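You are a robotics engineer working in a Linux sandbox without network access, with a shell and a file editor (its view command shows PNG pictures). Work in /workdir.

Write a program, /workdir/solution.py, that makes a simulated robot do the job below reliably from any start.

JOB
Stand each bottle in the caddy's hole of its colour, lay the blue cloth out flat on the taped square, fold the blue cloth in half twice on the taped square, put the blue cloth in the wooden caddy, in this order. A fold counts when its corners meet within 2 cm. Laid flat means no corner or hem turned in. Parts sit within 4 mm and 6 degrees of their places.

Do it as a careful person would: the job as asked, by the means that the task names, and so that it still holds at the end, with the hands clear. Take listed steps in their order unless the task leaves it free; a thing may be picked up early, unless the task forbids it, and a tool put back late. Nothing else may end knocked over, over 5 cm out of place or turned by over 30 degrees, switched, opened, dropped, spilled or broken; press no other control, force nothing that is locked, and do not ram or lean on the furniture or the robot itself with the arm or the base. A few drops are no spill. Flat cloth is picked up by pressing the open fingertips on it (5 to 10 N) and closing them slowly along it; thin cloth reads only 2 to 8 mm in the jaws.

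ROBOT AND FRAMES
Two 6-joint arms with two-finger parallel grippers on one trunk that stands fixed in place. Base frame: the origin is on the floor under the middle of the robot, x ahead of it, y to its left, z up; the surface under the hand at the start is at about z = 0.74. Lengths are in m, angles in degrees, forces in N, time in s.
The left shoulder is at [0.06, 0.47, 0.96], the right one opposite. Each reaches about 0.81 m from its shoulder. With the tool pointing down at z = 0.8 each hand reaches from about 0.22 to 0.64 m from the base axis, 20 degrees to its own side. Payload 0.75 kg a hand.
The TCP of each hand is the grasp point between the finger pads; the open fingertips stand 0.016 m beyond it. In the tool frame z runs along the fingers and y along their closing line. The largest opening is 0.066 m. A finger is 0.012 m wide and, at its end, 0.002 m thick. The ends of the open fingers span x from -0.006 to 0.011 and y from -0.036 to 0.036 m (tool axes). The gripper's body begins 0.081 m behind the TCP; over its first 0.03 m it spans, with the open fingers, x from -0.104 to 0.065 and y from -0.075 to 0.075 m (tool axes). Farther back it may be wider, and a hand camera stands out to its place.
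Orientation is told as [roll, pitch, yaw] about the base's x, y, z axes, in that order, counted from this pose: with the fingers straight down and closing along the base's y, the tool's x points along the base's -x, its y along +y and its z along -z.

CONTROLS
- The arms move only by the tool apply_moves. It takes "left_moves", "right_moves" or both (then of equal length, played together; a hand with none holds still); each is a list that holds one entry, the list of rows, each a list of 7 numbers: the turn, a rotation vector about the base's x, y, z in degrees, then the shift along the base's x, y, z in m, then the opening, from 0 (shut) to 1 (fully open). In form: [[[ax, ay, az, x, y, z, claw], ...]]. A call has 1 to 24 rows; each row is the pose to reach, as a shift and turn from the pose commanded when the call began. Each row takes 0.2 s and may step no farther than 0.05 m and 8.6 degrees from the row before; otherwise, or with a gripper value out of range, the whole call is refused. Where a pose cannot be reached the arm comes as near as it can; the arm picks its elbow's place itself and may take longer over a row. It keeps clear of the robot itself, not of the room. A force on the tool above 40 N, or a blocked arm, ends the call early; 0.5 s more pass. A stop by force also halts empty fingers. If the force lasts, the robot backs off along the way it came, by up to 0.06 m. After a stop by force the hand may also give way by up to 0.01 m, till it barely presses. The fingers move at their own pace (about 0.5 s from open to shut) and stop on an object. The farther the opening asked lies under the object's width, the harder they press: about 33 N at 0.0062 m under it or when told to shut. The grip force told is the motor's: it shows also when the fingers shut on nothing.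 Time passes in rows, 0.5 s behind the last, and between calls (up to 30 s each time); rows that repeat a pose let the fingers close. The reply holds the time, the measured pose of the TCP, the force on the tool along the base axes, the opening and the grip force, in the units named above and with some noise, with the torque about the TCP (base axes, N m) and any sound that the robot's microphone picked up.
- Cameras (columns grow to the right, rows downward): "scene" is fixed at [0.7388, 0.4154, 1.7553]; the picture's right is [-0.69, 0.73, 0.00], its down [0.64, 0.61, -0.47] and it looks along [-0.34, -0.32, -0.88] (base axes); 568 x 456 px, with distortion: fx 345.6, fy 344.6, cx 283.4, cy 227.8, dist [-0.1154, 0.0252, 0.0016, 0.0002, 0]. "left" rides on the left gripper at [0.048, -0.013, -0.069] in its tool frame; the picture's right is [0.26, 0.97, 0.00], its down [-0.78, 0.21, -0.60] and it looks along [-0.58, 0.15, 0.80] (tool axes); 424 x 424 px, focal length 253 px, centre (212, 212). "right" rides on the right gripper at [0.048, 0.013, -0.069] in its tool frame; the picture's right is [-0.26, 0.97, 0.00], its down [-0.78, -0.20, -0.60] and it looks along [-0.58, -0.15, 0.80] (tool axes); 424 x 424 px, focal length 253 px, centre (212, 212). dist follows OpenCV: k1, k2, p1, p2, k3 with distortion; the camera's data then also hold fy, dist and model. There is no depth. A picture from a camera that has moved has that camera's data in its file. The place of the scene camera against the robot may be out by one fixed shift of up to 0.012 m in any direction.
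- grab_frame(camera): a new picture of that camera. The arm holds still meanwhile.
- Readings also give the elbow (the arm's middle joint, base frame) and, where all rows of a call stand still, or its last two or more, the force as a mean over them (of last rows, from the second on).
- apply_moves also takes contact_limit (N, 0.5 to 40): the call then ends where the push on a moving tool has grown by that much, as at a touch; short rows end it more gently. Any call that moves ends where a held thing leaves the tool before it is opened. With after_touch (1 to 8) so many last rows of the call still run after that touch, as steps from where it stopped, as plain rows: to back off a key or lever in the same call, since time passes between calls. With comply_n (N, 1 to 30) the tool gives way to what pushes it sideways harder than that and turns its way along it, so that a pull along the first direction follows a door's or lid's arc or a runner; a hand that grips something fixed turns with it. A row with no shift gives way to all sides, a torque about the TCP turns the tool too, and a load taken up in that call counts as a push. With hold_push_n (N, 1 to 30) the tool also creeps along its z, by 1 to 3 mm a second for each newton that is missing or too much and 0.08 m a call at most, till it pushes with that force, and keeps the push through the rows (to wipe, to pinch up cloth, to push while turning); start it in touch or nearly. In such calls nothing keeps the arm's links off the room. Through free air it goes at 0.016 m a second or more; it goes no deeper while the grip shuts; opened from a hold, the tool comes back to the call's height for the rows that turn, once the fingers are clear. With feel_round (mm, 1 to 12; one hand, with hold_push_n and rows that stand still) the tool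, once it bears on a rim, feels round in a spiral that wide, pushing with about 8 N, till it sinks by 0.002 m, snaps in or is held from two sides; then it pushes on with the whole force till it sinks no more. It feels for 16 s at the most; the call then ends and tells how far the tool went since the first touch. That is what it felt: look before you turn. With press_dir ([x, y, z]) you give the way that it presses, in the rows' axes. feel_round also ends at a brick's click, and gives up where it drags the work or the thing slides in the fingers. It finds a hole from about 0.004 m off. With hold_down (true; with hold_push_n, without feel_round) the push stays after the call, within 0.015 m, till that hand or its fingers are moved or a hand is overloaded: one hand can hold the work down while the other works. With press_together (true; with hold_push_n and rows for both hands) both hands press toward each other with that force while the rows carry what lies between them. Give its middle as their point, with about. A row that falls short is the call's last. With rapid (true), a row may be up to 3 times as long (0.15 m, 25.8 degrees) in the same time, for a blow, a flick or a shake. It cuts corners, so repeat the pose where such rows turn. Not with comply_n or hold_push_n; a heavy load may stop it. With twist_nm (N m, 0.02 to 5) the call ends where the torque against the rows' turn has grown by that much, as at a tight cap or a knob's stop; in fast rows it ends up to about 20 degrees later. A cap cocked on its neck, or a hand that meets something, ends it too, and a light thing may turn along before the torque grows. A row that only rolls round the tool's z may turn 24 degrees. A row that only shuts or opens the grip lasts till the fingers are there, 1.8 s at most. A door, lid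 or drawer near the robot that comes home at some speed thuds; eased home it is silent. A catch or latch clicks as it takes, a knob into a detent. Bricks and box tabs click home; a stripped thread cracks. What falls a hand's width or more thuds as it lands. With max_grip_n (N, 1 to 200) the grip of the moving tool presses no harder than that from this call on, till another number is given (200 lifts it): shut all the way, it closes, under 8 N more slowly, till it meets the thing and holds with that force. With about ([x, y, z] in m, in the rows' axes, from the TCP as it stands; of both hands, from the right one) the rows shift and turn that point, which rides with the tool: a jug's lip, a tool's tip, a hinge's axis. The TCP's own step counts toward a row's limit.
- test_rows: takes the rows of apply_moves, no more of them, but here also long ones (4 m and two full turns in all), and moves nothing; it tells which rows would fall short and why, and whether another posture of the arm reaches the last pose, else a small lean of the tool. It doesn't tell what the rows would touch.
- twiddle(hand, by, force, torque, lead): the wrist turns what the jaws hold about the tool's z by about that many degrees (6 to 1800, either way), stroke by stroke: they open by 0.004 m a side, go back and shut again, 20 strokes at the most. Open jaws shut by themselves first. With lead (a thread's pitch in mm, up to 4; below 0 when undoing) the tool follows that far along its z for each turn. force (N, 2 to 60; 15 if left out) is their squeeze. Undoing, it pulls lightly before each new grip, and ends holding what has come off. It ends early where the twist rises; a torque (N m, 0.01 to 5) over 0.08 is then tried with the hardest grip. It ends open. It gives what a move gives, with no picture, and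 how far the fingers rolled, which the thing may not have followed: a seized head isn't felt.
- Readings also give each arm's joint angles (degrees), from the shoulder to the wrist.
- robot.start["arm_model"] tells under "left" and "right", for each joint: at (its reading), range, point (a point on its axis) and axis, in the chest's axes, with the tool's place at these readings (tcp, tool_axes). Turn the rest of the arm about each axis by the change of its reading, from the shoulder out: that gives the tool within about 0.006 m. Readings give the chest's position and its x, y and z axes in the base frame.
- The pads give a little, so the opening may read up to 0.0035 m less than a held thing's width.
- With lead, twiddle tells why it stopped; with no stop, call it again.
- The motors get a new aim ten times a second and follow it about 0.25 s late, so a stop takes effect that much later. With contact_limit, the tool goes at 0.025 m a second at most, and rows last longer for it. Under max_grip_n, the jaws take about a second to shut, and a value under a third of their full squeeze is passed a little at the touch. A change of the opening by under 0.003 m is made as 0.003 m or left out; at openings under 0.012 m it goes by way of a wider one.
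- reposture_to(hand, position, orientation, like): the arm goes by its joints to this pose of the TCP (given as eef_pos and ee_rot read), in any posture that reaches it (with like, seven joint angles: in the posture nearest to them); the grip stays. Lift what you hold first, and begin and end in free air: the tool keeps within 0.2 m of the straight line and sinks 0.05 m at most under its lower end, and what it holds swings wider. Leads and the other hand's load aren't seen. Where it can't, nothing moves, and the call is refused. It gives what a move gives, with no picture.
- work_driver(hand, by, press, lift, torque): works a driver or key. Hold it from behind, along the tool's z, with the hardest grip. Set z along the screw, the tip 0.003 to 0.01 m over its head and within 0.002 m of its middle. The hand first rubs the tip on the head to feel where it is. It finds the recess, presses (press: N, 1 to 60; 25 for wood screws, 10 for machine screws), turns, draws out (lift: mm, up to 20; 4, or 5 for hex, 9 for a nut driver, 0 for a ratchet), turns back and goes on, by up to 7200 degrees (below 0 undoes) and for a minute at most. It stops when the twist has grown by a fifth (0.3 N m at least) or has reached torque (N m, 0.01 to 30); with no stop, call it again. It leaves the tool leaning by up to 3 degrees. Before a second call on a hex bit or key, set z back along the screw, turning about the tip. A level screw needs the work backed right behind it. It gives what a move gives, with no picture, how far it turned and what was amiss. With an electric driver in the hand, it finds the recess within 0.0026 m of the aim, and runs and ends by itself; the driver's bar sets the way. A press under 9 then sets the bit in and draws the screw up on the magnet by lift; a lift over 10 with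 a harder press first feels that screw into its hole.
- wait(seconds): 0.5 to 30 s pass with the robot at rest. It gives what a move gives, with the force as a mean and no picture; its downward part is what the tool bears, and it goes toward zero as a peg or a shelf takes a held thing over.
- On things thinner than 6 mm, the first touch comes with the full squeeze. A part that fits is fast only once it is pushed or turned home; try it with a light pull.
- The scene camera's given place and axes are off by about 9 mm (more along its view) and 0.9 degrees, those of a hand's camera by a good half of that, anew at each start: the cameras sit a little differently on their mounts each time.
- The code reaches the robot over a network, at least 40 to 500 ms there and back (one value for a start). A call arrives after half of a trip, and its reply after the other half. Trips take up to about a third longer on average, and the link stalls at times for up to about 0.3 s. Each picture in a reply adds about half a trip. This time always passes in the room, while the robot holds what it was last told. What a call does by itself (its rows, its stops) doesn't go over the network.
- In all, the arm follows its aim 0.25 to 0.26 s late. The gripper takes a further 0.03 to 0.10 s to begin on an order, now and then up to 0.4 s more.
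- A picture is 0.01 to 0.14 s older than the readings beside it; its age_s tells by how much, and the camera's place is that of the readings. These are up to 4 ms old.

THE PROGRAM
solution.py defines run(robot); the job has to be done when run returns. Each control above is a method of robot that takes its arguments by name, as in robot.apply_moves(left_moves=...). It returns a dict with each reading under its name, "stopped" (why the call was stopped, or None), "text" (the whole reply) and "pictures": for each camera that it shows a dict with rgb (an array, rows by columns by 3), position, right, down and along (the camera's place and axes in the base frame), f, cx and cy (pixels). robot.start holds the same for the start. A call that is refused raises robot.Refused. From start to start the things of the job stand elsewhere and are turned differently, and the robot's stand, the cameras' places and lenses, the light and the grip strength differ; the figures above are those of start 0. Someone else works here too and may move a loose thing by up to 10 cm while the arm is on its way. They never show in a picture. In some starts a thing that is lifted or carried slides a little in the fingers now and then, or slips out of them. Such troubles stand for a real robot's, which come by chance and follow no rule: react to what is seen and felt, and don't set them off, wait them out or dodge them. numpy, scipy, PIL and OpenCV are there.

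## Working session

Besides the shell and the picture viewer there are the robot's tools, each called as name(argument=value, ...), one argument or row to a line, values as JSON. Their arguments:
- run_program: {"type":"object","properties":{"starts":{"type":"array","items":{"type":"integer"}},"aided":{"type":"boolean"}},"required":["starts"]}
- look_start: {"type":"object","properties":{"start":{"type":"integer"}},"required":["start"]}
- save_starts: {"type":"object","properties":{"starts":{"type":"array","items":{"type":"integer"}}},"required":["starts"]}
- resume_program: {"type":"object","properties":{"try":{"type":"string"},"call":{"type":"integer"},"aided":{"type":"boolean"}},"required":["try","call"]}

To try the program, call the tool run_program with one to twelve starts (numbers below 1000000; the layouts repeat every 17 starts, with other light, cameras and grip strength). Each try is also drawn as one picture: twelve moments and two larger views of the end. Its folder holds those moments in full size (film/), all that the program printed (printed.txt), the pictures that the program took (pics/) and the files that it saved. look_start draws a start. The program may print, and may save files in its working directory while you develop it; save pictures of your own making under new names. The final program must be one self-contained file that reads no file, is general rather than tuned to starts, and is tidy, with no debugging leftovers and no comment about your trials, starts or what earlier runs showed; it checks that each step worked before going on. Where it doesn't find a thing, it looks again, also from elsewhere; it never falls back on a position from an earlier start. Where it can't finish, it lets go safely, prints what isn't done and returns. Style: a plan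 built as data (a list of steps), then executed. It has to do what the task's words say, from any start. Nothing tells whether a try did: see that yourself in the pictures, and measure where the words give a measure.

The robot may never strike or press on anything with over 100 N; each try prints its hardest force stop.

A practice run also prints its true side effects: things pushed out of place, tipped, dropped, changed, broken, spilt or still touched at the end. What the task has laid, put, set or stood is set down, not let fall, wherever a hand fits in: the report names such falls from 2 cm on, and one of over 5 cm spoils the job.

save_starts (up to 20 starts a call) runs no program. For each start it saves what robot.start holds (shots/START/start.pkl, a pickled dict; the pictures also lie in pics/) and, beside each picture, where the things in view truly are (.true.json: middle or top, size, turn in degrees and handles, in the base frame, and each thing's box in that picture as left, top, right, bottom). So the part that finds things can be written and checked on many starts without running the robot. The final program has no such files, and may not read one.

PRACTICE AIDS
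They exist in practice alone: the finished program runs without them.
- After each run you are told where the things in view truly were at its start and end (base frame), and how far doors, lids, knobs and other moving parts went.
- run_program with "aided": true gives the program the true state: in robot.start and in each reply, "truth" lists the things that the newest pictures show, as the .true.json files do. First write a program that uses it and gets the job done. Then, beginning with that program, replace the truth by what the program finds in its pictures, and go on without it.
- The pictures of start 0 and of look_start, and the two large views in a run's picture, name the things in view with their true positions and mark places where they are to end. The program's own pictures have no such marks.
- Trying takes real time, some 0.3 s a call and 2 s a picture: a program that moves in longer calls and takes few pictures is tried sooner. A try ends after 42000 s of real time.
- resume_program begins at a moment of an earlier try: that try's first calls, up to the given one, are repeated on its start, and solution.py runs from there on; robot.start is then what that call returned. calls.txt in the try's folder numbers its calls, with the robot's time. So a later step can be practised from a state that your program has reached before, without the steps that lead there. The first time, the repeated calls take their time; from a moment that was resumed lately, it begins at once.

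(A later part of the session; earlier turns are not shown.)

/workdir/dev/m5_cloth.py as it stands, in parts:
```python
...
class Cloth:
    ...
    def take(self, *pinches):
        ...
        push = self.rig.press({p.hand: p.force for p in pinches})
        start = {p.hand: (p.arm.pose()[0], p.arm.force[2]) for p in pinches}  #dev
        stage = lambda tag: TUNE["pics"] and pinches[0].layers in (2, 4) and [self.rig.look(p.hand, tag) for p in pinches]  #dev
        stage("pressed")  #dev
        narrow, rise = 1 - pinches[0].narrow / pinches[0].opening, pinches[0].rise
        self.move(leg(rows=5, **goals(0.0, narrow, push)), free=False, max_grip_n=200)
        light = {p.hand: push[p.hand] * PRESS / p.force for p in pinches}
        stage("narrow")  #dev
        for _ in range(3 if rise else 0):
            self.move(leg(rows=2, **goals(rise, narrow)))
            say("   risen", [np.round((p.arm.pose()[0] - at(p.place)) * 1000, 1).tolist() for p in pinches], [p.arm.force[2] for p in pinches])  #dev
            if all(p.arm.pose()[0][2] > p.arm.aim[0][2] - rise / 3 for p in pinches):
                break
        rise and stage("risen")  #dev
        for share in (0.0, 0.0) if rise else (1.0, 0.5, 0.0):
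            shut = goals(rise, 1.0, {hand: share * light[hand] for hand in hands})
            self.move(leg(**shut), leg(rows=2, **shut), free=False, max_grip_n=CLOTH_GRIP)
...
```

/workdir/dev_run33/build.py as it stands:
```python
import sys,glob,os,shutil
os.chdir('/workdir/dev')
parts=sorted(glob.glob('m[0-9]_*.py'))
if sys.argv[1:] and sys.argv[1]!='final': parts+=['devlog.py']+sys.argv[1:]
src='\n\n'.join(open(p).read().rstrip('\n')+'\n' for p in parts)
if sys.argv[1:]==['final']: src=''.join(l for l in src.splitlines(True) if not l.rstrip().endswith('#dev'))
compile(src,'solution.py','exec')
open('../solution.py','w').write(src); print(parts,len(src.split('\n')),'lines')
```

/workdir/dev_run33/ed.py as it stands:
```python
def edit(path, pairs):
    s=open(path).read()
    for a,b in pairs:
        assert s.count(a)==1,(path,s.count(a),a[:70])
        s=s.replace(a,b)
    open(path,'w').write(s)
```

```bash
cd /workdir/dev; sed -n 262,358p m5_cloth.py
```

```text
                  leg(**{hand: to(at(np.array([-0.1, -0.05]) * mirror, 0.27), tool(-45 * SIDE[hand]))}),
                  leg(0.035, **{hand: to(at(np.array([0.03, 0.05]) * mirror, 0.05))}),
                  leg(0.03, **{hand: to(at(np.array([0.07, 0.08]) * mirror, 0.02))}))
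        self.let_go([hand])

    def set_free(self):
        """Lays down what the hands still hold, and lifts them off."""
        holding = [hand for hand in HANDS if self.holds(hand)]
        places = {hand: self.arms[hand].aim[0] for hand in HANDS}
        empty = {h: to(at(places[h], max(0.14, places[h][2] - TABLE)), claw=1.0) for h in HANDS if h not in holding}
        if empty:
            self.move(leg(rows=2, **{h: to(claw=max(self.arms[h].claw, 0.5)) for h in empty}), leg(0.03, **empty))
        if len(holding) == 1:
            self.move(leg(**{h: to(at(places[h], max(0.25, places[h][2] - TABLE))) for h in empty}), leg(**{h: resting(h) for h in empty}))
        if len(holding) == 1 and (places[holding[0]][2] > TABLE + 0.1 or (np.abs(places[holding[0]][:2]) > SQUARE_HALF).any()):
            self.heap_on_square(holding[0])
        elif holding:
            middle = np.mean([places[h][:2] for h in holding], 0)
            shift = (np.clip(middle, -0.08, 0.08) - middle) * (len(holding) - 1)
            try:
                self.move(leg(0.03, **{h: to(places[h] + np.r_[shift / 2, 0]) for h in holding}),
                          leg(0.03, **{h: to(at(places[h][:2] + shift, 0.015)) for h in holding}), free=False)
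            except Stopped:
                self.let_go(holding[:1])
                raise
            self.let_go(holding)

    def draw_in(self, carry, length, y, glide, tilt):
        """Lets the hanging cloth down beyond the table's edge and draws it in; the edge smooths its lower corners."""
        self.check_holds(HANDS)
        stations = ((-0.03, length - 0.005), (-0.012, length - 0.04), (0.2 * length, 0.45 * length),
                    (0.45 * length, 0.27 * length), (length - 0.008, glide))
        return [carry.leg([TABLE_EDGE + x, y], height, 0, tilt, 0.008 + length / 14) for x, height in stations]

    # Bringing it to the square.

    def middle_pinch(self, heap, whim):
        """A pinch with both fingertips on the cloth, as near its middle as may be. whim: a shift and a turn off that."""
        spots = [spot for spot in grid(heap.centre, 0.16, 0.02) if heap.depth(spot) > 0.012]
        for spot in sorted(spots, key=lambda spot: dist(spot, heap.centre + whim[:2])):
            arm = self.arms[HANDS[int(spot[1] < 0)]]
            for turn in (0, -45, 45):
                yaw = arm.facing(spot) + whim[2] + turn
                options = self.feasible(Pinch(arm, spot, along(yaw + 90), 0.0, JAW, yaw, lean, 3) for lean in LEANS)
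                if options:
                    return easiest(options)
        raise Trouble("the cloth is out of reach")

    def fetch(self):
        """Takes the cloth by its middle and lays it on the square."""
        whim = self.chance.uniform(-1, 1, 3) * [0.03, 0.03, 80] * (self.misses > 0)
        pinch = self.middle_pinch(self.find(), whim)
        for height in (0.22, 0.14):
            hand = pinch.hand
            self.move(leg(**{hand: to(at(pinch.place, height), pinch.R, 1.0), OTHER[hand]: resting(OTHER[hand])}),
                      leg(**{hand: to()}))
            heap = Outline([self.rig.look(hand)], pinch.place, 0.22)
            if not heap.found:
                raise Trouble("the cloth is not where it was")
            pinch = self.middle_pinch(heap, whim)
        if self.misses or self.bottles.caddy.in_tray(pinch.place):
            pinch.force = FIRM_PRESS
        say("FETCH", pinch.hand, pinch.place)  #dev
        self.move(leg(**{pinch.hand: to(at(pinch.place, HOVER), pinch.R, 1.0)}))
        self.take(pinch)
        self.heap_on_square(pinch.hand)

    # Opening it up.

    def trail(self, hand):
        """Lets the cloth hang from one hand and draws it out across the square; the other hand then looks."""
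        other, side = OTHER[hand], SIDE[hand]
        start, end = np.array([-0.18, -0.14 * side]), np.array([0.11, 0.17 * side])
        way = unit(end - start)
        R = tool(heading(way) - 90 * side)
        self.move(leg(**{hand: to(at((self.arms[hand].aim[0][:2] + start) / 2, 0.25)), other: resting(other)}),
                  leg(**{hand: to(at(start, HANG), R)}), leg(rows=3, **{hand: to()}),
                  leg(0.035, **{hand: to(at(end - 0.11 * way, 0.04))}), leg(0.03, **{hand: to(at(end, 0.02))}))
        self.check_holds([hand])
        self.move(leg(**{other: overlooking(other)}), leg(**{other: to()}))
        outline = Outline([self.rig.look(other)])
        SPY.log[-1]["tag"] = "trail"  #dev
        return outline

    def tip_pinches(self, hand, vertex):
        """The pinches at a pointed place, each with how little it is liked."""
        return [(pinch.awkwardness + abs(turn) / 25 + 1.5 * (sense != SIDE[hand]), pinch) for turn, sense in product((0, -25, 25), (1, -1))
                for pinch in self.edge_pinches(hand, vertex.place, along(heading(vertex.outward) + turn), TIP_BITE, sense, vertex=vertex)]

    def first_hold(self, outline):
        options = [(min(vertex.unlike_corner, 6.0) + cost / 2 + self.chance.random(), pinch)
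                   for vertex in sorted(outline.vertices, key=lambda v: v.unlike_corner)[:5]
                   for hand in HANDS for cost, pinch in self.tip_pinches(hand, vertex)]
        return min(options, key=lambda option: option[0], default=(0, None))[1]

    def second_hold(self, holder, outline):
        """Where the free hand takes the trailing cloth, and how long the trail is."""
```

```bash
cd /workdir/dev; sed -n 1,380p m1_core.py
```

```text
from contextlib import suppress
from functools import cached_property
from itertools import permutations, product
from typing import Callable, NamedTuple

import cv2
import numpy as np
from scipy.ndimage import gaussian_filter1d, minimum_filter1d, uniform_filter1d
from scipy.optimize import brentq, least_squares, linear_sum_assignment
from scipy.spatial.distance import cdist
from scipy.spatial.transform import Rotation

cv2.setNumThreads(1)

HANDS = ("left", "right")
SIDE = {"left": 1, "right": -1}
OTHER = {"left": "right", "right": "left"}
# The table's height, its edge toward the robot (x) and the wall on its right (y).
TABLE, TABLE_EDGE, WALL = 0.74, -0.21, -0.685
UP = np.array([0.0, 0.0, 1.0])

# The gripper. Poses in this program are those of the point midway between the fingertips.
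JAW = 0.066
TIP = np.array([0.004, 0.0, 0.016])
TIP_CORNERS = np.array([[x, y, 0.0158] for y in (-0.033, 0.033) for x in (0.009, -0.0014)])
POINTING_DOWN = np.diag([-1.0, 1.0, -1.0])

# The joints: dead band by friction and sag (degrees), stiffness (N m a degree).
JOINTS = [0, 1, 3, 4, 5, 6]
FRICTION = np.array([0.15, 0.85, 0.45, 0.13, 0.25, 0.2])
SAG = np.array([0.0, -1.1, 0.0, 0.0, -0.3, 0.0])
STIFFNESS = np.array([4.0, 4.0, 6.0, 3.0, 4.0, 2.0])
FRICTION_FORCE = 3.0
# A turn that takes up the slack of the joints that a plain lift does not move.
SLACK = np.array([0.35, 0.0, 0.0, 0.3, 0.0, 0.8])
# How far the wrist may go from the shoulder, and how far the elbow stays bent (degrees).
SPAN, LEAST_BEND = 0.586, 30.0

# The taped square: half the distance between the tapes' middles along x and y, and the tape's width.
SQUARE_HALF = np.array([0.16, 0.18])
TAPE = 0.02


class Trouble(Exception):
    """An attempt at a step has gone wrong."""


class Stopped(Trouble):
    """The robot has ended a move early."""


# ---------------------------------------------------------------- geometry

def unit(v):
    v = np.asarray(v, float)
    return v / (np.linalg.norm(v, axis=-1, keepdims=True) + 1e-12)


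def dist(a, b):
    return float(np.linalg.norm(np.asarray(a, float) - b))


def at(xy, height=0.0):
    """The point that high above a place on the table."""
    xy = np.asarray(xy, float)[..., :2]
    return np.concatenate([xy, np.full(xy.shape[:-1] + (1,), TABLE + height)], -1)


def heading(v):
    return float(np.degrees(np.arctan2(v[1], v[0])))


def along(degrees):
    return np.array([np.cos(np.radians(degrees)), np.sin(np.radians(degrees))])


def wrap(degrees, period=360.0):
    return (degrees + period / 2) % period - period / 2


def exp_rot(vector):
    return Rotation.from_rotvec(vector).as_matrix()


def log_rot(matrix):
    return Rotation.from_matrix(matrix).as_rotvec()


def turn_between(a, b):
    return float(np.degrees(np.linalg.norm(log_rot(a @ b.T))))


def tool(yaw=0.0, lean=0.0, roll=0.0):
    """Fingers down and closing across the heading yaw, their tips swung forward by lean."""
    return Rotation.from_euler("xyz", [roll, -lean, yaw], degrees=True).as_matrix() @ POINTING_DOWN


def swing_from(a, b):
    """The shortest turn (a rotation vector) that takes the direction a to b."""
    axis = np.cross(a, b)
    return unit(axis) * np.arctan2(np.linalg.norm(axis), a @ b)


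def swing_and_yaw(R):
    """A hand's axes as a tilt (a rotation vector) of the upright hand with some heading."""
    swing = swing_from(-UP, R[:, 2])
    return swing, heading(exp_rot(-swing) @ R[:, 1]) - 90


def hand_shape(p, R, opening=JAW):
    """Points on the fingers, the camera, the body and the wrist of a hand."""
    fingers = [(x * (0.0085 + 0.15 * h), y * (opening / 2 + thick), h) for h in np.arange(0, 0.09, 0.02)
               for x in (-1, 1) for y in (-1, 1) for thick in (0, 0.003 + 0.5 * h)]
    camera = product((0.03, 0.05, 0.07), (-0.03, 0, 0.03), (0.068,))
    body = product(np.linspace(-0.108, 0.061, 7), np.linspace(-0.075, 0.075, 7), (0.097, 0.127))
    wrist = product((-0.05, 0, 0.05), (-0.05, 0, 0.05), (0.16, 0.19, 0.22, 0.25))
    return p + (np.array([*fingers, *camera, *body, *wrist]) * [1, 1, -1]) @ R.T


# ---------------------------------------------------------------- cameras

class View:
    """A picture with its camera's place p and axes R."""

    def __init__(self, picture):
        self.rgb = np.ascontiguousarray(picture["rgb"][..., :3])
        self.p = np.array(picture["position"], float)
        axes = np.array([picture["right"], picture["down"], picture["along"]], float)
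        self.R = Rotation.from_matrix(axes.T).as_matrix()
        self.focal = np.array([picture["f"], picture.get("fy", picture["f"])], float)
        self.centre = np.array([picture["cx"], picture["cy"]], float) - 0.5
        self.lens = None if picture.get("dist") is None else np.array(picture["dist"], float)
        self.log = np.log(cv2.GaussianBlur(self.rgb.astype(np.float32), (0, 0), 0.7) + 4)
        self.clear = np.ones(self.rgb.shape[:2], np.float32)

    @cached_property
    def grey(self):
        """The colour of the bare table, as a logarithm."""
        pixels = np.stack(np.meshgrid(*[np.arange(2, size, 5.0) for size in self.rgb.shape[1::-1]]), -1).reshape(-1, 2)
        places, shades = self.hit(pixels), read_pixels(self.log, pixels)
        bare = ((read_pixels(self.clear, pixels) > 0.99) & (np.ptp(shades, axis=1) < 0.4)
                & (places[:, 0] > -SQUARE_HALF[0] - 0.03) & (np.linalg.norm(places - self.p * [1, 1, 0] - TABLE * UP, axis=1) < 0.4))
        return np.median(shades[bare], 0) if bare.sum() > 50 else np.full(3, np.median(shades))

    def project(self, points):
        local = (np.asarray(points, float) - self.p) @ self.R
        xy = local[..., :2] / np.maximum(local[..., 2:], 1e-3)
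        if self.lens is not None:
            k1, k2, p1, p2, k3 = self.lens
            x, y = xy[..., 0], xy[..., 1]
            r2 = np.minimum(x * x + y * y, 2.0)
            k = 1 + r2 * (k1 + r2 * (k2 + r2 * k3))
            xy = np.stack([x * k + 2 * p1 * x * y + p2 * (r2 + 2 * x * x),
                           y * k + p1 * (r2 + 2 * y * y) + 2 * p2 * x * y], -1)
        return xy * self.focal + self.centre

    def rays(self, pixels):
        xy = (np.asarray(pixels, float) - self.centre) / self.focal
        if self.lens is not None:
            xy = cv2.undistortPoints(xy.reshape(-1, 1, 2), np.eye(3), self.lens).reshape(xy.shape)
        return np.concatenate([xy, np.ones_like(xy[..., :1])], -1) @ self.R.T

    def hit(self, pixels, height=0.0):
        """Where the pixels' rays meet the level that high above the table."""
        rays = self.rays(pixels)
        return self.p + rays * ((TABLE + height - self.p[2]) / np.minimum(rays[..., 2:], -1e-3))

    def sample(self, image, points):
        """The image's values at points in space; zero outside it."""
        return read_pixels(image, self.project(points))


def read_pixels(image, pixels):
    flat = np.clip(pixels, -9, 9999).astype(np.float32).reshape(-1, 2)
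    grid = np.resize(flat, (-(-len(flat) // 1024), 1024, 2))
    values = cv2.remap(image, grid, None, cv2.INTER_LINEAR).reshape((-1,) + image.shape[2:])
    return values[:len(flat)].reshape(pixels.shape[:-1] + image.shape[2:])


def edge_offsets(profiles, offsets):
    """Where each profile rises most steeply, and how steeply."""
    slope = np.maximum(gaussian_filter1d(profiles, 1.5, axis=-1, order=1, mode="nearest"), 0)
    peak = slope.max(-1, keepdims=True)
    near = np.abs(np.arange(slope.shape[-1]) - slope.argmax(-1)[..., None]) <= 6
    weight = np.maximum(slope - 0.5 * peak, 0) * near + 1e-9
    return (weight * offsets).sum(-1) / weight.sum(-1), peak[..., 0]


def fit_line(points):
    """The line (nx, ny, c) with nx x + ny y + c = 0 through most of the points."""
    points = np.asarray(points, np.float32)
    dx, dy, x, y = cv2.fitLine(points, cv2.DIST_L1, 0, 1e-5, 1e-4).ravel().astype(float)
    return np.array([-dy, dx, dy * x - dx * y])


def crossing(a, b):
    point = np.cross(a, b)
    return point[:2] / (point[2] if abs(point[2]) > 1e-9 else 1e-9)


def find_fingertips(view, side, expected):
    """The four corners of the open fingertips in a hand camera's picture, or None."""
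    grey = view.log.mean(2)
    corners = []
    for finger, edge_headings in enumerate(((174, 118), (29, 78))):
        first, second = expected[2 * finger:2 * finger + 2]
        before, after = (along(h) * [side, 1] * 40 for h in edge_headings)
        outline = np.array([first + before, first, second, second + after])
        ways = unit(np.diff(outline, axis=0))
        outward = ways[:, ::-1] * [1, -1] * side * (1 - 2 * finger)
        shares = np.linspace(0.2, 0.8, 12)[:, None]
        spots = outline[:-1, None] + np.diff(outline, axis=0)[:, None] * shares
        shifts = np.stack(np.meshgrid(*[np.arange(-40, 41, 1.5)] * 2), -1).reshape(-1, 1, 1, 2)
        contrast = (read_pixels(grey, spots + shifts + 3 * outward[:, None])
                    - read_pixels(grey, spots + shifts - 3 * outward[:, None]))
        score = np.clip(contrast, -0.6, 0.6).mean((1, 2))
        if score.max() < 0.25:
            return None
        spots = spots + shifts[score.argmax()]
        offsets = np.arange(-5, 5.1, 0.4)
        across = read_pixels(np.exp(grey), spots[:, :, None] + offsets[:, None] * outward[:, None, None])
        edges = spots + edge_offsets(across, offsets)[0][..., None] * outward[:, None]
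        lines = [fit_line(edge) for edge in edges]
        corners += [crossing(lines[0], lines[1]), crossing(lines[1], lines[2])]
    return np.array(corners)


def tape_likeness(view):
    """Per pixel: how yellow, how bright, whether seen."""
    warm = (view.log[..., 0] + view.log[..., 1]) / 2
    return np.dstack([warm - view.log[..., 2], warm, view.clear])


def band_score(middle, one_side, other_side):
    """Above 0.4 where a band is brighter and yellower than the like ground on both its sides."""
    rise = np.minimum(middle - one_side, middle - other_side)
    unlike = np.abs(one_side - other_side)
    score = np.minimum(rise[..., 0] / 0.15, rise[..., 1] / 0.2) - unlike[..., 1] - 2 * unlike[..., 0]
    return np.where(np.minimum(one_side[..., 2], other_side[..., 2]) > 0.99, score, -1.0)


def square_sides(step):
    """For each side of the square: the axis across it, its sign, and points along its middle."""
    for axis in (0, 1):
        for sign in (-1, 1):
            run = np.arange(0.025 - SQUARE_HALF[1 - axis], SQUARE_HALF[1 - axis] - 0.024, step)
            points = np.zeros((len(run), 2))
            points[:, axis], points[:, 1 - axis] = sign * SQUARE_HALF[axis], run
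            yield axis, sign, points


def search_square(view):
    """The centre and heading of the taped square wherever it shows best in a view, or None."""
    cell = 0.004
    xs, ys = np.arange(0.0, 1.0, cell), np.arange(-0.6, 0.6, cell)
    plan = cv2.blur(view.sample(tape_likeness(view), at(np.stack(np.meshgrid(xs, ys, indexing="ij"), -1))), (2, 2))
    bands = [band_score(plan, np.roll(plan, 5, a), np.roll(plan, -5, a)) > 0.4 for a in (0, 1)]
    bands = [cv2.GaussianBlur(b.astype(np.float32), (0, 0), 2) for b in bands]
    best = (0.35, None)
    for yaw in np.arange(-24, 25, 2.0):
        votes = 0
        for axis, _, points in square_sides(0.02):
            shifts = np.round(points @ [along(yaw), along(yaw + 90)] / cell).astype(int)
            votes = votes + np.sqrt(np.mean([np.roll(bands[axis], -s, (0, 1)) for s in shifts], 0)) / 4
        i, j = np.unravel_index(votes.argmax(), votes.shape)
        if votes[i, j] > best[0]:
            best = (votes[i, j], (np.array([xs[i], ys[j]]), yaw))
    return best[1]


def tape_edges(view, features, reach):
    """Rows (u, v, axis, coordinate): pixels on the tape's edges and where they belong."""
    offsets = np.arange(-reach - TAPE, reach + TAPE, 0.001)
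    width, flank = 20, 16
    rows = []
    for axis, sign, points in square_sides(0.008):
        across = np.eye(2)[axis]
        strips = view.sample(features, at(points[:, None] + offsets[:, None] * across))
        ground = uniform_filter1d(strips, 6, axis=1)
        score = band_score(uniform_filter1d(strips, 12, axis=1), np.roll(ground, flank, 1), np.roll(ground, -flank, 1))
        score[:, :width] = score[:, -width:] = -1
        for i in np.flatnonzero(score.max(1) > 0.4):
            for edge in (-1, 1):
                span = score[i].argmax() + edge * np.arange(flank, 2, -1)
                offset = edge_offsets(strips[i, span, :2].sum(1), offsets[span])[0]
                pixel = view.project(at(points[i] + offset * across))
                rows.append([*pixel, axis, sign * SQUARE_HALF[axis] + edge * TAPE / 2])
    return np.array(rows).reshape(-1, 4)


def register(view, shift_doubt, turn_doubt):
    """Corrects the view's camera pose by the tape; gives the fit's information matrix, or None."""
    p, R = view.p, view.R
    features = tape_likeness(view)
    doubt = np.repeat([shift_doubt, turn_doubt], 3)
    change = np.zeros(6)
    stages = ((0.05, 0.008), (0.025, 0.003), (0.008, 0.001))

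    def misfit(x, rows, scale):
        view.p, view.R = p + x[:3], exp_rot(x[3:]) @ R
        errors = view.hit(rows[:, :2])[np.arange(len(rows)), rows[:, 2].astype(int)] - rows[:, 3]
        return np.r_[errors, x / doubt * scale]

    for reach, scale in stages[0 if turn_doubt > 0.03 else 1:]:
        rows = tape_edges(view, features, reach)
        if len(rows) < 30:
            view.p, view.R = p, R
            return None
        fit = least_squares(misfit, change, loss="cauchy", f_scale=scale, args=(rows, scale))
        change = fit.x
        good = np.abs(misfit(change, rows, scale)[:-6]) < 0.002
    if good.mean() < 0.8:
        view.p, view.R = p, R
        return None
    slopes = fit.jac[:-6][good] / 0.0015
    return slopes.T @ slopes


# ---------------------------------------------------------------- arms

class Calibration:
    """What the pictures tell of the robot's stand and of each arm's errors.

    Positions in this program are told from the middle of the taped square, x away from the robot.
    """

    # Joint offsets (6), a shift of the whole arm (3), shift (3) and turn (3) of the camera on its mount.
    ARM_DOUBT = np.r_[np.radians([1.2, 0.6, 0.8, 3.0, 2.5, 2.5]), 0.005, 0.005, 0.003, [0.004] * 3, [0.006] * 3]

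    def __init__(self):
        doubt = np.r_[self.ARM_DOUBT, self.ARM_DOUBT, 0.04, 0.04, 0.07]
        self.errors, self.evidence, self.information = np.zeros(33), np.zeros(33), np.diag(doubt ** -2.0)
        self.rough_stand = np.zeros(3)

    def stand(self):
        """The place and axes of the robot's base."""
        x, y, yaw = self.rough_stand + self.errors[30:]
        return np.array([x, y, 0.0]), exp_rot(yaw * UP)

    def state(self):
        return self.errors, self.evidence, self.information

    def take(self, misfit, weight):
        """Takes in a measurement whose misfit depends on the errors."""
        evidence, information = self.evidence, self.information
        for _ in range(3):
            errors, base = self.errors, misfit()
            slopes = []
            for step in np.eye(33) * 1e-5:
                self.errors = errors + step
                slopes.append((misfit() - base) / 1e-5)
            slopes = np.array(slopes)
            self.information = information + slopes @ weight @ slopes.T
            self.evidence = evidence + slopes @ weight @ (errors @ slopes - base)
            self.errors = np.linalg.solve(self.information, self.evidence)


class Arm:
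    """One arm: its kinematics and what it was last told."""

    def __init__(self, name, start, calibration):
        self.name, self.side, self.calibration = name, SIDE[name], calibration
        self.share = slice(0, 15) if name == "left" else slice(15, 30)
        model = start["arm_model"][name]
        origin, axes = np.array(start["chest position"]), np.array(start["chest axes"])
        self.zero = np.array(model["at"])[JOINTS]
        self.limits = np.array(model["range"], float)[JOINTS].T
        self.limits[0, 2] = LEAST_BEND
        self.pivots = origin + np.array(model["point"])[JOINTS] @ axes
        self.axes = unit(np.array(model["axis"])[JOINTS] @ axes)
        self.home = (origin + np.array(model["tcp"]) @ axes,
                     Rotation.from_matrix((np.array(model["tool_axes"]) @ axes).T).as_matrix())
        self.wrist = -TIP - UP * ((self.home[0] - self.pivots[4]) @ self.home[1][:, 2])
        self.mount_known, self.calibrations = False, 0
        self.q = self.zero.copy()
        self.read(start)
        view = View(start["pictures"][name])
        p, R = self.forward(self.q)[:2]
        self.mount = ((view.p - p) @ R, R.T @ view.R)
        self.claw = min(1.0, self.opening / JAW)
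```

```bash
cd /workdir/dev; sed -n 380,720p m1_core.py
```

```text
        self.claw = min(1.0, self.opening / JAW)
        self.resume()

    @property
    def errors(self):
        return self.calibration.errors[self.share]

    @property
    def shoulder(self):
        origin, axes = self.calibration.stand()
        return origin + axes @ (self.pivots[1] + self.errors[6:9])

    def forward(self, q):
        """The TCP's place, axes and Jacobian as the motors tell them."""
        turns = exp_rot(self.axes * np.radians(q - self.zero)[:, None])
        R, shift, pivots, axes = np.eye(3), np.zeros(3), [], []
        for turn, pivot, axis in zip(turns, self.pivots, self.axes):
            pivots.append(R @ pivot + shift)
            axes.append(R @ axis)
            R = R @ turn
            shift = pivots[-1] - R @ pivot
        p = R @ self.home[0] + shift
        return p, R @ self.home[1], np.vstack([np.cross(axes, p - np.array(pivots)).T, np.array(axes).T])

    def inverse(self, p, R, q):
        """Joint angles near q for that TCP pose, and by how much they miss it."""
        weight = np.array([1, 1, 1, 0.2, 0.2, 0.2])
        for _ in range(40):
            p_now, R_now, jacobian = self.forward(q)
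            miss = np.r_[p - p_now, log_rot(R @ R_now.T)] * weight
            if np.linalg.norm(miss) < 1e-4:
                break
            jacobian = jacobian * weight[:, None]
            step = np.degrees(np.linalg.solve(jacobian.T @ jacobian + 2e-5 * np.eye(6), jacobian.T @ miss))
            q = np.clip(q + step * min(1.0, 15 / np.abs(step).max()), *self.limits)
        return q, float(np.linalg.norm(miss))

    def true_tcp(self, q):
        p, R = self.forward(q + np.degrees(self.errors[:6]))[:2]
        origin, axes = self.calibration.stand()
        return origin + axes @ (p + self.errors[6:9]), axes @ R

    def pose(self, q=None):
        """Where the fingertips truly are."""
        p, R = self.true_tcp(self.q if q is None else q)
        return p + R @ TIP, R

    def solve(self, p, R, q=None):
        """The motor readings (near q) that bring the fingertips to that pose, and by how much they miss it."""
        facing, offsets = self.facing(p), np.degrees(self.errors[:6])
        usual = np.array([-self.side * facing, 30, 75, 0, 70, self.side * wrap(swing_and_yaw(R)[1] - facing)])
        origin, axes = self.calibration.stand()
        goal = (p - R @ TIP - origin) @ axes - self.errors[6:9], axes.T @ R
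        best = self.inverse(*goal, usual if q is None else q + offsets)
        if q is not None and best[1] > 0.003:
            best = min(best, self.inverse(*goal, usual), key=lambda found: found[1])
        return best[0] - offsets, best[1]

    def overreach(self, p, R):
        return dist(p + R @ self.wrist, self.shoulder) - SPAN

    def eased(self, p, R):
        """The axes R, tilted outward just as far as the arm's length needs."""
        across = np.r_[along(self.facing(p) - 90), 0]

        def excess(angle):
            return self.overreach(p, exp_rot(across * angle) @ R)

        if excess(0.0) <= 0:
            return R
        return exp_rot(across * (brentq(excess, 0.0, 1.0, xtol=1e-4) if excess(1.0) < 0 else 1.0)) @ R

    def facing(self, p):
        return heading(np.asarray(p)[:2] - self.shoulder[:2])

    def yaw_of(self, p, R):
        """The hand's heading, counted so that it never passes the wrist's end."""
        return self.facing(p) + wrap(swing_and_yaw(R)[1] - self.facing(p))

    def reaches(self, p, R):
        """Whether the pose is reached clear of the joints' ends and of the stretched postures."""
        if self.overreach(p, R) > -0.004:
            return False
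        q, miss = self.solve(p, R)
        margin = np.array([5, 4, 4, 5, 4, 10])
        return miss < 0.001 and q[4] > 12 and (q > self.limits[0] + margin).all() and (q < self.limits[1] - margin).all()

    def read(self, reply):
        turn = Rotation.from_euler("xyz", reply[self.name + "_ee_rot"], degrees=True).as_matrix()
        rounded = np.array(reply[self.name + "_joint angles"])[JOINTS]
        q, miss = self.inverse(np.array(reply[self.name + "_eef_pos"]), turn @ POINTING_DOWN, rounded)
        self.q = q if np.abs(q - rounded).max() < 1.0 else rounded
        self.opening, self.grip = reply[self.name + "_opening"], reply[self.name + "_grip_force"]
        self.force = np.array(reply[self.name + "_force"])

    def resume(self):
        """Takes the present posture as the one that was asked for."""
        self.wanted, self.drag, self.push = self.q.copy(), np.zeros(6), np.zeros(3)
        self.told = self.forward(self.q + SAG)[:2]
        self.aim = self.pose()

    def order(self, p, R, push):
        """The TCP pose to command for a fingertip pose, allowing for sag, friction and a push."""
        q = self.solve(p, self.eased(p, R), self.wanted)[0]
        self.drag = np.clip(self.drag + (q - self.wanted) / 0.08, -1, 1)
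        self.wanted, self.aim, self.push = q, (p, R), push
        give = self.forward(q)[2][:3].T @ push / STIFFNESS
        return self.forward(np.clip(q + SAG + FRICTION * self.drag + give, *(self.limits + [[0.5], [-0.5]])))[:2]

    def learn_offset(self):
        """In free air, what the arm is off by shows where its command truly lies."""
        found = self.wanted + 0.9 * (self.q - self.wanted)
        (p, R), (p_wanted, R_wanted) = self.forward(found)[:2], self.forward(self.wanted)[:2]
        self.told, self.wanted = (self.told[0] + p - p_wanted, R @ R_wanted.T @ self.told[1]), found

    def camera(self):
        p, R = self.true_tcp(self.q)
        return p + R @ (self.mount[0] + self.errors[9:12]), R @ exp_rot(self.errors[12:]) @ self.mount[1]

    def tips_in_picture(self, view, points=TIP_CORNERS):
        local = (points * [1, self.side, 1] - self.mount[0] - self.errors[9:12]) @ exp_rot(self.errors[12:]) @ self.mount[1]
        return local[:, :2] / local[:, 2:] * view.focal + view.centre


def between(a, b, shares, turn=None):
    """Waypoints (p, R, claw, push) on the straight way from a to b; the hand turns the short way or by turn."""
    (swing, yaw), (last_swing, last_yaw) = swing_and_yaw(a[1]), swing_and_yaw(b[1])
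    turn = wrap(last_yaw - yaw) if turn is None else turn
    return [(a[0] + (b[0] - a[0]) * s, exp_rot(swing + (last_swing - swing) * s) @ tool(yaw + turn * s),
             a[2] + (b[2] - a[2]) * s, a[3] + (b[3] - a[3]) * s) for s in shares]


def to(p=None, R=None, claw=None, press=0.0):
    """A goal for one hand; what is left out stays as it is. press: its push on the table, in N."""
    return None if p is None else np.asarray(p, float), R, claw, -press * UP


def leg(step=0.042, rows=1, **goals):
    """A straight stretch for the named hands, in at least that many rows of at most that step."""
    return goals, step, rows


def resting(hand):
    return to([-0.12, SIDE[hand] * 0.42, TABLE + 0.32], tool(-SIDE[hand] * 45), 1.0)


class Rig:
    """The robot with both its arms and its cameras."""

    def __init__(self, robot):
        self.robot = robot
        self.calibration = Calibration()
        self.arms = {hand: Arm(hand, robot.start, self.calibration) for hand in HANDS}
        self.square_found, self.moves, self.time = False, 0, 0.0

    def route(self, legs):
        hands = [hand for hand in HANDS if any(hand in goals for goals, _, _ in legs)]
        now = {h: (*self.arms[h].aim, self.arms[h].claw, self.arms[h].push) for h in hands}
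        paths = {h: [] for h in hands}
        for goals, step, rows in legs:
            ends = {h: tuple(old if new is None else new for old, new in zip(now[h], goals.get(h, now[h])))
                    for h in hands}
            turns = {h: self.arms[h].yaw_of(*ends[h][:2]) - self.arms[h].yaw_of(*now[h][:2]) for h in hands}
            for h in hands:
                angle = max(abs(turns[h]), turn_between(ends[h][1], now[h][1]))
                rows = max(rows, dist(ends[h][0], now[h][0]) / step, angle / 7.4)
            rows = int(np.ceil(rows))
            for h in hands:
                paths[h] += between(now[h], ends[h], np.arange(1, rows + 1) / rows, turns[h])
            now = ends
        return paths

    def commands(self, paths):
        """Rows {hand: (p, R, claw, 0)} of commanded poses, none farther apart than a row may step."""
        rows = [{h: (*self.arms[h].told, self.arms[h].claw, 0) for h in paths}]
        for waypoints in zip(*paths.values()):
            last = rows[-1]
            row = {h: (*self.arms[h].order(p, R, push), claw, 0) for h, (p, R, claw, push) in zip(paths, waypoints)}
            parts = max(max(dist(row[h][0], last[h][0]) / 0.0495, turn_between(row[h][1], last[h][1]) / 8.55) for h in row)
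            parts = max(1, int(np.ceil(parts)))
            pieces = {h: between(last[h], row[h], np.arange(1, parts + 1) / parts) for h in row}
            rows += [{h: pieces[h][k] for h in row} for k in range(parts)]
        return rows[1:]

    def move(self, *legs, free=True, **options):
        """Plays the legs. free: the hands end in free air."""
        self.follow(self.route(legs), free, **options)

    def follow(self, paths, free, **options):
        rows = self.commands(paths)
        self.moves += 1
        for first in range(0, len(rows), 24):
            part = rows[first:first + 24]
            moves = {}
            for hand in paths:
                p0, R0 = self.arms[hand].told
                moves[hand + "_moves"] = [[[*np.degrees(log_rot(R @ R0.T)).tolist(), *(p - p0).tolist(),
                                            float(np.clip(claw, 0, 1))] for p, R, claw, _ in (row[hand] for row in part)]]
            reply = self.robot.apply_moves(**moves, **options)
            self.time = reply["t"]
            for arm in self.arms.values():
                arm.read(reply)
            for hand in paths:
                p, R, self.arms[hand].claw, _ = part[-1][hand]
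                self.arms[hand].told = (p, R)
            if reply["stopped"] or "out of reach" in reply["text"]:
                for hand in paths:
                    self.arms[hand].resume()
                raise Stopped(reply["stopped"] or "a pose is out of reach")
        for hand in paths:
            if free and not self.arms[hand].push.any():
                self.arms[hand].learn_offset()

    def come_anew(self, **goals):
        """Comes down on the goals from a little above, so that the joints' friction acts as it did before."""
        aside = {}
        for hand, (p, R, _, _) in goals.items():
            arm = self.arms[hand]
            aside[hand] = to(*arm.pose(arm.solve(p + 0.009 * UP, arm.eased(p, R), arm.wanted)[0] + SLACK))
        self.move(leg(rows=2, **aside), leg(rows=2, **goals))

    def settle(self, hands, tolerance=0.002, upright=0.003):
        """Works off what the hands still miss their aim by."""
        for _ in range(3):
            misses = {h: self.arms[h].pose()[0] - self.arms[h].aim[0] for h in hands}
            say("      settle", {h: np.round(m * 1000, 1).tolist() for h, m in misses.items()})  #dev
            off = [h for h, miss in misses.items() if np.hypot(*miss[:2]) > tolerance or abs(miss[2]) > upright]
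            if not off:
                return
            self.come_anew(**{h: to(*self.arms[h].aim) for h in off})

    def press(self, forces):
        """Presses the fingertips down from just over the table; gives for each hand the push to ask for."""
        asked = dict(forces)
        for _ in range(4):
            self.move(leg(rows=2, **{h: to(press=asked[h]) for h in forces}), leg(**{h: to(press=asked[h]) for h in forces}))
            lacking = {h: force + FRICTION_FORCE - self.arms[h].force[2] for h, force in forces.items()}
            say("press", asked, {h: (self.arms[h].force.tolist(), round(self.arms[h].pose()[0][2] - TABLE, 4)) for h in forces})  #dev
            if all(-5 < lack < 2 for lack in lacking.values()):
                break
            asked = {h: float(np.clip(asked[h] + 0.8 * lacking[h], 1, force + 11)) for h, force in forces.items()}
        return asked

    def rest(self):
        """Lifts both hands and takes them aside."""
        if self.square_found:
            self.move(leg(**{h: to(at(arm.aim[0], max(0.2, arm.aim[0][2] - TABLE))) for h, arm in self.arms.items()}),
                      leg(**{hand: resting(hand) for hand in HANDS}))

    def is_resting(self):
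        return all(dist(arm.pose()[0], resting(hand)[0]) < 0.05 for hand, arm in self.arms.items())

    def look(self, camera):
        """A new picture, its camera's pose corrected as well as is known."""
        view = View(self.robot.grab_frame(camera=camera)["pictures"][camera])
        if camera == "scene":
            origin, axes = self.calibration.stand()
            view.p, view.R = origin + axes @ view.p, axes @ view.R
            if self.square_found:
                register(view, 0.03, 0.04)
            return view
        arm = self.arms[camera]
        if not arm.mount_known and arm.opening > JAW - 0.001:
            self.calibrate_mount(arm, view)
        view.clear = self.clear_of_fingers(arm, view)
        view.p, view.R = arm.camera()
        if self.square_found:
            arm.calibrations += self.calibrate_arm(arm, view)
        view.tool = arm.pose()  #dev
        return view

    def find_square(self, camera):
        """Looks for the taped square, from whose middle all positions are told from then on."""
        found = search_square(self.look(camera))
        if found:
            centre, yaw = found
            self.calibration.rough_stand = np.array([-centre @ along(yaw), -centre @ along(yaw + 90), -np.radians(yaw)])
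            self.square_found = True
            for arm in self.arms.values():
                arm.aim = arm.pose(arm.wanted)
        return self.square_found

    def get_bearings(self):
        """Finds the taped square and calibrates both arms on it."""
        for hand in HANDS:
            self.look(hand)
        if not self.square_found and not any(self.find_square(camera) for camera in ("scene", *HANDS)):
            self.move(leg(**{hand: to([0.3, SIDE[hand] * 0.25, TABLE + 0.35], tool(-SIDE[hand] * 70), 1.0) for hand in HANDS}))
            raise Trouble("the taped square is not to be seen")
        for place, height, yaw, lean in (((-0.08, 0.21), 0.35, -90, 10), ((0.0, 0.2), 0.24, -90, 0), ((-0.12, 0.16), 0.25, -20, 0)):
            self.move(leg(**{h: to(at(np.array(place) * [1, SIDE[h]], height), tool(SIDE[h] * yaw, lean), 1.0) for h in HANDS}),
                      leg(left=to(), right=to()))
            for hand in HANDS:
                self.look(hand)
        say("calibrated", [(a.calibrations, a.mount_known) for a in self.arms.values()], self.calibration.stand()[0])  #dev
        self.move(leg(left=resting("left")))

    def has_bearings(self):
        return all(arm.calibrations > 0 for arm in self.arms.values())

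    def calibrate_mount(self, arm, view):
        """The open fingertips in the picture tell how the camera sits on the hand."""
        tips = find_fingertips(view, arm.side, arm.tips_in_picture(view))
        if tips is None:
            return
        fit, before = self.calibration, self.calibration.state()
        fit.take(lambda: (arm.tips_in_picture(view) - tips).ravel(), np.eye(8))
        arm.mount_known = np.abs(arm.tips_in_picture(view) - tips).max() < 2.5
        if not arm.mount_known:
            fit.errors, fit.evidence, fit.information = before

    def calibrate_arm(self, arm, view):
        """The tape in the picture tells where the hand truly is; gives whether it showed well enough."""
        doubt = np.diag(np.linalg.inv(self.calibration.information))[arm.share]
        information = register(view, *((0.02, 0.08) if doubt[3:5].sum() > np.radians(1.5) ** 2 else (0.004, 0.012)))
        if information is None:
            return False
        scatter = np.diag(np.repeat([0.0007, 0.002], 3) ** 2)

        def misfit():
            p, R = arm.camera()
            return np.r_[p - view.p, log_rot(R @ view.R.T)]

        self.calibration.take(misfit, information @ np.linalg.inv(np.eye(6) + scatter @ information))
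        trust = np.linalg.inv(scatter)
        change = np.linalg.solve(information + trust, trust @ misfit())
        view.p, view.R = view.p + change[:3], exp_rot(change[3:]) @ view.R
        return True

    @staticmethod
    def clear_of_fingers(arm, view):
        """One where the hand's own fingers do not hide the view."""
        clear = np.ones(view.rgb.shape[:2], np.float32)
        for sign in (-1, 1):
            inner = arm.opening / 2 - 0.001
            section = [(0.011, 0.003, 0.017), (-0.003, 0.003, 0.017), (0.021, 0.022, -0.024), (-0.016, 0.02, -0.06)]
            points = np.array([[x, sign * (inner + y), z] for x, thick, z in section for y in (0, thick)]
                              + [[0.024, sign * (inner + 0.05), -0.03], [-0.016, sign * (inner + 0.05), -0.06]])
            hull = cv2.convexHull(np.round(arm.tips_in_picture(view, points)).astype(np.int32))
            cv2.fillConvexPoly(clear, hull, 0)
        return clear
```

```bash
cd /workdir/dev; python3 - <<'E'
from ed import edit
edit('m5_cloth.py',[("for _ in range(3 if rise else 0):","for _ in range(5 if rise else 0):")])
E
python3 build.py e16.py; cat mock.py | head -80; V=1 timeout 500 python3 mock.py 2>&1 | tail -25 | cut -c1-200
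```

```text
['m1_core.py', 'm2_see_bottles.py', 'm3_see_cloth.py', 'm4_bottles.py', 'm5_cloth.py', 'm6_plan.py', 'devlog.py', 'e16.py'] 2378 lines
"""dry run of solution.py on a kinematic stand-in with drawn pictures: catches exceptions, refused rows and unreachable poses"""
import sys,pickle,os,inspect
import numpy as np, cv2
os.chdir('/workdir/tmp')
g={}; exec(compile(open('/workdir/solution.py').read(),'solution.py','exec'),g)
from scipy.spatial.transform import Rotation as Ro
start=pickle.load(open('/workdir/runs/006_start0/calls.pkl','rb'))['start']
arms={h:g['Arm'](h,start,g['Calibration']()) for h in g['HANDS']}
O=np.array([0.432,0]); at=g['at']; CIRC=g['COMPASS']
COL=dict(white=(200,200,200),violet=(90,40,130),teal=(20,140,140),black=(30,30,30))
s=0.1345
SHAPES=dict(heap=[(.12,.25),(.22,.24),(.25,.36),(.13,.38)],mid=[(-.06,-.05),(.05,-.07),(.09,.06),(-.03,.08)],kite=[(.11,.17),(-.1,.0),(-.125,-.08),(-.04,-.1)],
  fold=[(.1,.156),(-.125,.016),(.015,-.21),(.1,-.156)],skew=[(-.15,-.12),(.11,-.16),(.15,.1),(-.11,.14)],flat=[(-s-.01,-s),(s-.01,-s),(s-.01,s),(-s-.01,s)],half=[(-s-.01,-s),(-.01,-s),(-.01,s),(-s-.01,s)],quarter=[(-s-.01,-s),(-.01,-s),(-.01,0),(-s-.01,0)],
  curl=[(-s-.01,-s+.025),(-s+.015,-s),(s-.01,-s),(s-.01,s),(-s-.01,s)],tray=[(-.02,-.415),(.11,-.415),(.11,-.285),(-.02,-.285)])
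def rect(c,t,w,l): return [tuple(np.array(c)+a*w/2*g['along'](-t)+b*l/2*g['along'](90-t)) for a,b in ((-1,-1),(1,-1),(1,1),(-1,1))]
SHAPES.update(halfP=rect((-.015,.02),60,.13,.27),halfQ=rect((-.055,-.022),22,.13,.27),quarter=rect((-.05,0),0,.138,.13))
class Mock:
    class Refused(Exception): pass
    def __init__(s):
        s.start=start; s.t=0; s.cmd={h:a.told for h,a in arms.items()}; s.claw={h:1 for h in arms}; s.k=0; s.turned=False; s.held=None; s.shape='heap'; s.low=dict.fromkeys(arms,0); s.f=dict.fromkeys(arms,0)
        s.b={x['name'].split()[0]:np.r_[np.array(x['centre'][:2])-O,0] for x in start['truth'] if 'bottle' in x['name']}
    def tips(s,h): p,R=arms[h].forward(arms[h].q)[:2]; return p+R@g['TIP']-[*O,0.74]
    def reply(s,text=''):
        r=dict(t=round(s.t,1),stopped=None,text=text)
        for h,a in arms.items():
            p,R=a.forward(a.q)[:2]
            r.update({h+'_eef_pos':p,h+'_ee_rot':Ro.from_matrix(R@g['POINTING_DOWN']).as_euler('xyz',degrees=True),h+'_joint angles':np.insert(a.q,2,0),h+'_opening':max(0.033 if s.held and h=='right' else 0.0035,s.claw[h]*0.066),h+'_force':[0,0,s.f[h]],h+'_torque':[0,0,0],h+'_grip_force':10*(s.claw[h]<0.3)})
        return r
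    def apply_moves(s,**k):
        text=''; stack=[f.function for f in inspect.stack(0)]
        for h,a in arms.items():
            if h+'_moves' not in k: continue
            rows=np.array(k[h+'_moves'][0]); assert len(rows)<=24; p0,R0=s.cmd[h]; p1,R1=p0,R0; n=len(rows)
            for row in rows:
                p,R=p0+row[3:6],g['exp_rot'](np.radians(row[:3]))@R0
                f=3 if k.get('rapid') else 1
                assert g['dist'](p,p1)<=0.05*f and g['turn_between'](R,R1)<=8.6*f; p1,R1=p,R
                last=a.q; q,m=a.inverse(p,R,a.q+g['SAG']+g['FRICTION']*np.sign(0)); q=q-g['SAG']; FR=np.array([.2,1.0,.55,.15,.3,.25]); a.q=np.clip(a.q,q-FR,q+FR)
                if m>0.003: text=f'{h} out of reach {p} {q.round()}'
                if np.abs(a.q-last).max()>30*f: text=f'{h} jump {last.round()} {q.round()}'
                z=s.tips(h)[2]; s.f[h]=0
                if z<0:
                    pp,RR=a.forward(a.q)[:2]; a.q=a.inverse(pp-[0,0,z],RR,a.q)[0]; s.f[h]=3-400*z
                if h=='right':
                    t=s.tips(h)
                    if s.held and row[6]>0.6: s.b[s.held][2]=0.005; s.held=None
                    if s.held: s.b[s.held]=t-[0,0,0.046]
                    elif row[6]<0.3: s.held=next((c for c,b in s.b.items() if np.hypot(*(b-t)[:2])<0.01 and t[2]<0.07),None)
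            s.cmd[h]=p,R; s.claw[h]=row[6]
        if 'trail' in stack: s.shape='kite'
        if ('release' in stack or 'let_go' in stack) and 'stand_next' not in stack:
            for fn,shape in (('fetch','mid'),('open_up','fold'),('spread','curl' if s.shape=='fold' or s.shape=='curl' and not s.turned else 'flat'),('fold_once','halfQ'),('fold_twice','quarter'),('stow','tray')):
                if fn in stack: s.shape=shape
        if 'approach' in stack: s.turned=s.shape in ('curl','flat')
        s.t+=0.2*n+0.7; return s.reply(text)
    def wait(s,seconds): s.t+=seconds; return s.reply()
    def grab_frame(s,camera):
        s.k+=1; s.t+=0.4; pic=dict(start['pictures'][camera])
        if camera!='scene':
            a=arms[camera]; p,R=a.forward(a.q)[:2]; Rc=R@a.mount[1]
            pic.update(position=p+R@a.mount[0],right=Rc[:,0],down=Rc[:,1],along=Rc[:,2])
        v=g['View'](pic); H,W=v.rgb.shape[:2]; P=v.hit(np.stack(np.meshgrid(np.arange(W*1.),np.arange(H*1.)),-1))
        im=np.full((H,W,3),120,np.uint8); x,y=np.abs(P[...,0]-0.432),np.abs(P[...,1])
        im[(x<.17)&(y<.19)&((x>.15)|(y>.17))]=(220,215,170)
        def fill(pts,col):
            pts=np.array(pts,float).reshape(-1,3)+[*O,0]
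            if ((pts-v.p)@v.R[:,2]).min()>0.01: cv2.fillConvexPoly(im,cv2.convexHull((np.clip(v.project(pts),-3000,3000)*16).astype(np.int32)),col,cv2.LINE_AA,4)
        Q=v.hit(np.stack(np.meshgrid(np.arange(W*1.),np.arange(H*1.)),-1),0.032); im[(np.abs(Q[...,0]-0.447)<.118)&(np.abs(Q[...,1]+.35)<.118)]=(200,160,100)
        for k,c in enumerate(('black','teal','violet','white')): fill(at([-0.0675,-0.35+(k-1.5)*0.0557]+0.0235*CIRC,0.032),COL[c]); fill(at([-0.0675,-0.35+(k-1.5)*0.0557]+0.019*CIRC,0.032),(70,60,50))
        m=np.zeros((H,W),np.uint8); sh=np.array(SHAPES[s.shape])+O; ins=np.ones((H,W),bool)
        for a_,b_ in zip(sh,np.roll(sh,-1,0)): ins&=((b_-a_)[0]*(P[...,1]-a_[1])-(b_-a_)[1]*(P[...,0]-a_[0]))>0
        im[ins]=(45,80,125)
        for c,b in sorted(s.b.items(),key=lambda e:-np.linalg.norm(e[1][:2]+O-v.p[:2])):
            fill([at(b[:2]+0.017*CIRC,z) for z in (b[2] if not (0.002<b[2]<0.032 and abs(b[0]+0.0675)<0.004) else 0.032,b[2]+0.066)],COL[c]); fill([at(b[:2]+0.0105*CIRC,b[2]+z) for z in (0.077,0.089)],(245,245,245)); fill([at(b[:2]+r*CIRC,b[2]+z) for r,z in ((0.004,0.09),(0.002,0.108))],(205,205,205))
        pic['rgb']=im
        sh=np.array(SHAPES[s.shape])+O
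        if s.shape=='halfQ': sh=sh[[0,0,3,3]][[0,1,2,3]]
        truth=[x if x['name']!='blue cloth' else dict(x,own_corners=at(sh).tolist()) for x in start['truth']]
        return dict(pictures={camera:pic},truth=truth,text='')
g['run'](Mock())
[412 t=632.6]    shut left lean 30 op 3.5 grip 10 off [-3.6  8.1  0.1] slid [ 4.1 -9.9] F 8.313336864485496 0
[412 t=632.6]    shut right lean -8 op 3.5 grip 10 off [-7.2 -8.1 -0. ] slid [8.5 9.7] F 9.232030305065095 0
[416 t=634.5]    hold left op 3.5 grip 10 corners at [138, 138, 141, 141]
[417 t=634.5]    hold right op 3.5 grip 10 corners at [176, 176, 174, 174]
[421 t=647.1]    set [[-166, -123, 0], [-166, -123, 0], [-65, 128, 0], [-65, 128, 0]] [0, 270, 270, 270, 270, 0] tilt [[-21.0, -30.0], [-22.0, 13.0]]
[426 t=656.4] SURVEY open 0.31 [[-119, -65, 0], [19, -65, 0], [19, 65, 0], [-119, 65, 0]] area 0.25 [[138, 128], 0, [2, 2, 2, 1]]
[426 t=656.4]    excess [2, 2] [-6.   3.4] fill 0.984 gaps [2. 2. 2. 1.]
[426 t=656.4] DONE fold the cloth in half again
[426 t=656.4]    excess [2, 2] [-6.   3.4] fill 0.984 gaps [2. 2. 2. 1.]
[426 t=656.4]    excess [2, 2] [-6.   3.4] fill 0.984 gaps [2. 2. 2. 1.]
[426 t=656.4] STOW
[433 t=668.2]    bite 0.034
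[435 t=672.3]    edge shift right [-0.001]
[436 t=674.4]       settle {'right': [0.6, 0.5, 1.2]}
[438 t=676.6] press {'right': 7.0} {'right': ([0.0, 0.0, 6.9717025996656385], np.float64(0.0))}
[439 t=677.9] press {'right': 9.422637920267489} {'right': ([0.0, 0.0, 10.0992811312383], np.float64(0.0))}
[443 t=681.7]    shut right lean 16 op 3.5 grip 10 off [-8.7 -9.8  0. ] slid [-15.7   6.6] F 10.0992811312383 0
[446 t=683.2]    hold right op 3.5 grip 10 corners at [119, 76, 82, 123]
[449 t=690.0]    hang [[-119, -65, 0], [19, -65, 0], [19, 65, 0], [-119, 65, 0]] [138, 190, 130, 130, 190, 138]
[450 t=694.5]    set [[-119, -65, 0], [19, -65, 0], [19, 65, 0], [-119, 65, 0]] [138, 190, 130, 130, 190, 138] tilt [[16.0, 29.0]]
[456 t=707.5] END [[-20, -415, 0], [110, -415, 0], [110, -285, 0], [-20, -285, 0]] [130, 184, 130, 130, 184, 130] (array([0.126, 0.122]), array([0.002, 0.002, 0.002, 0.001]))
[459 t=714.7]    excess [2, 2] [-12.4  -8.9] fill 0.99 gaps [2. 2. 2. 1.]
[459 t=714.7] DONE put the cloth in the caddy
[459 t=714.7] AGAIN
[460 t=720.6] real seconds 55
```

```bash
cd /workdir; df -h . | tail -1; cp -r dev dev_run35
```

```text
/dev/vda        252G  8.9G   73G  11% /
```

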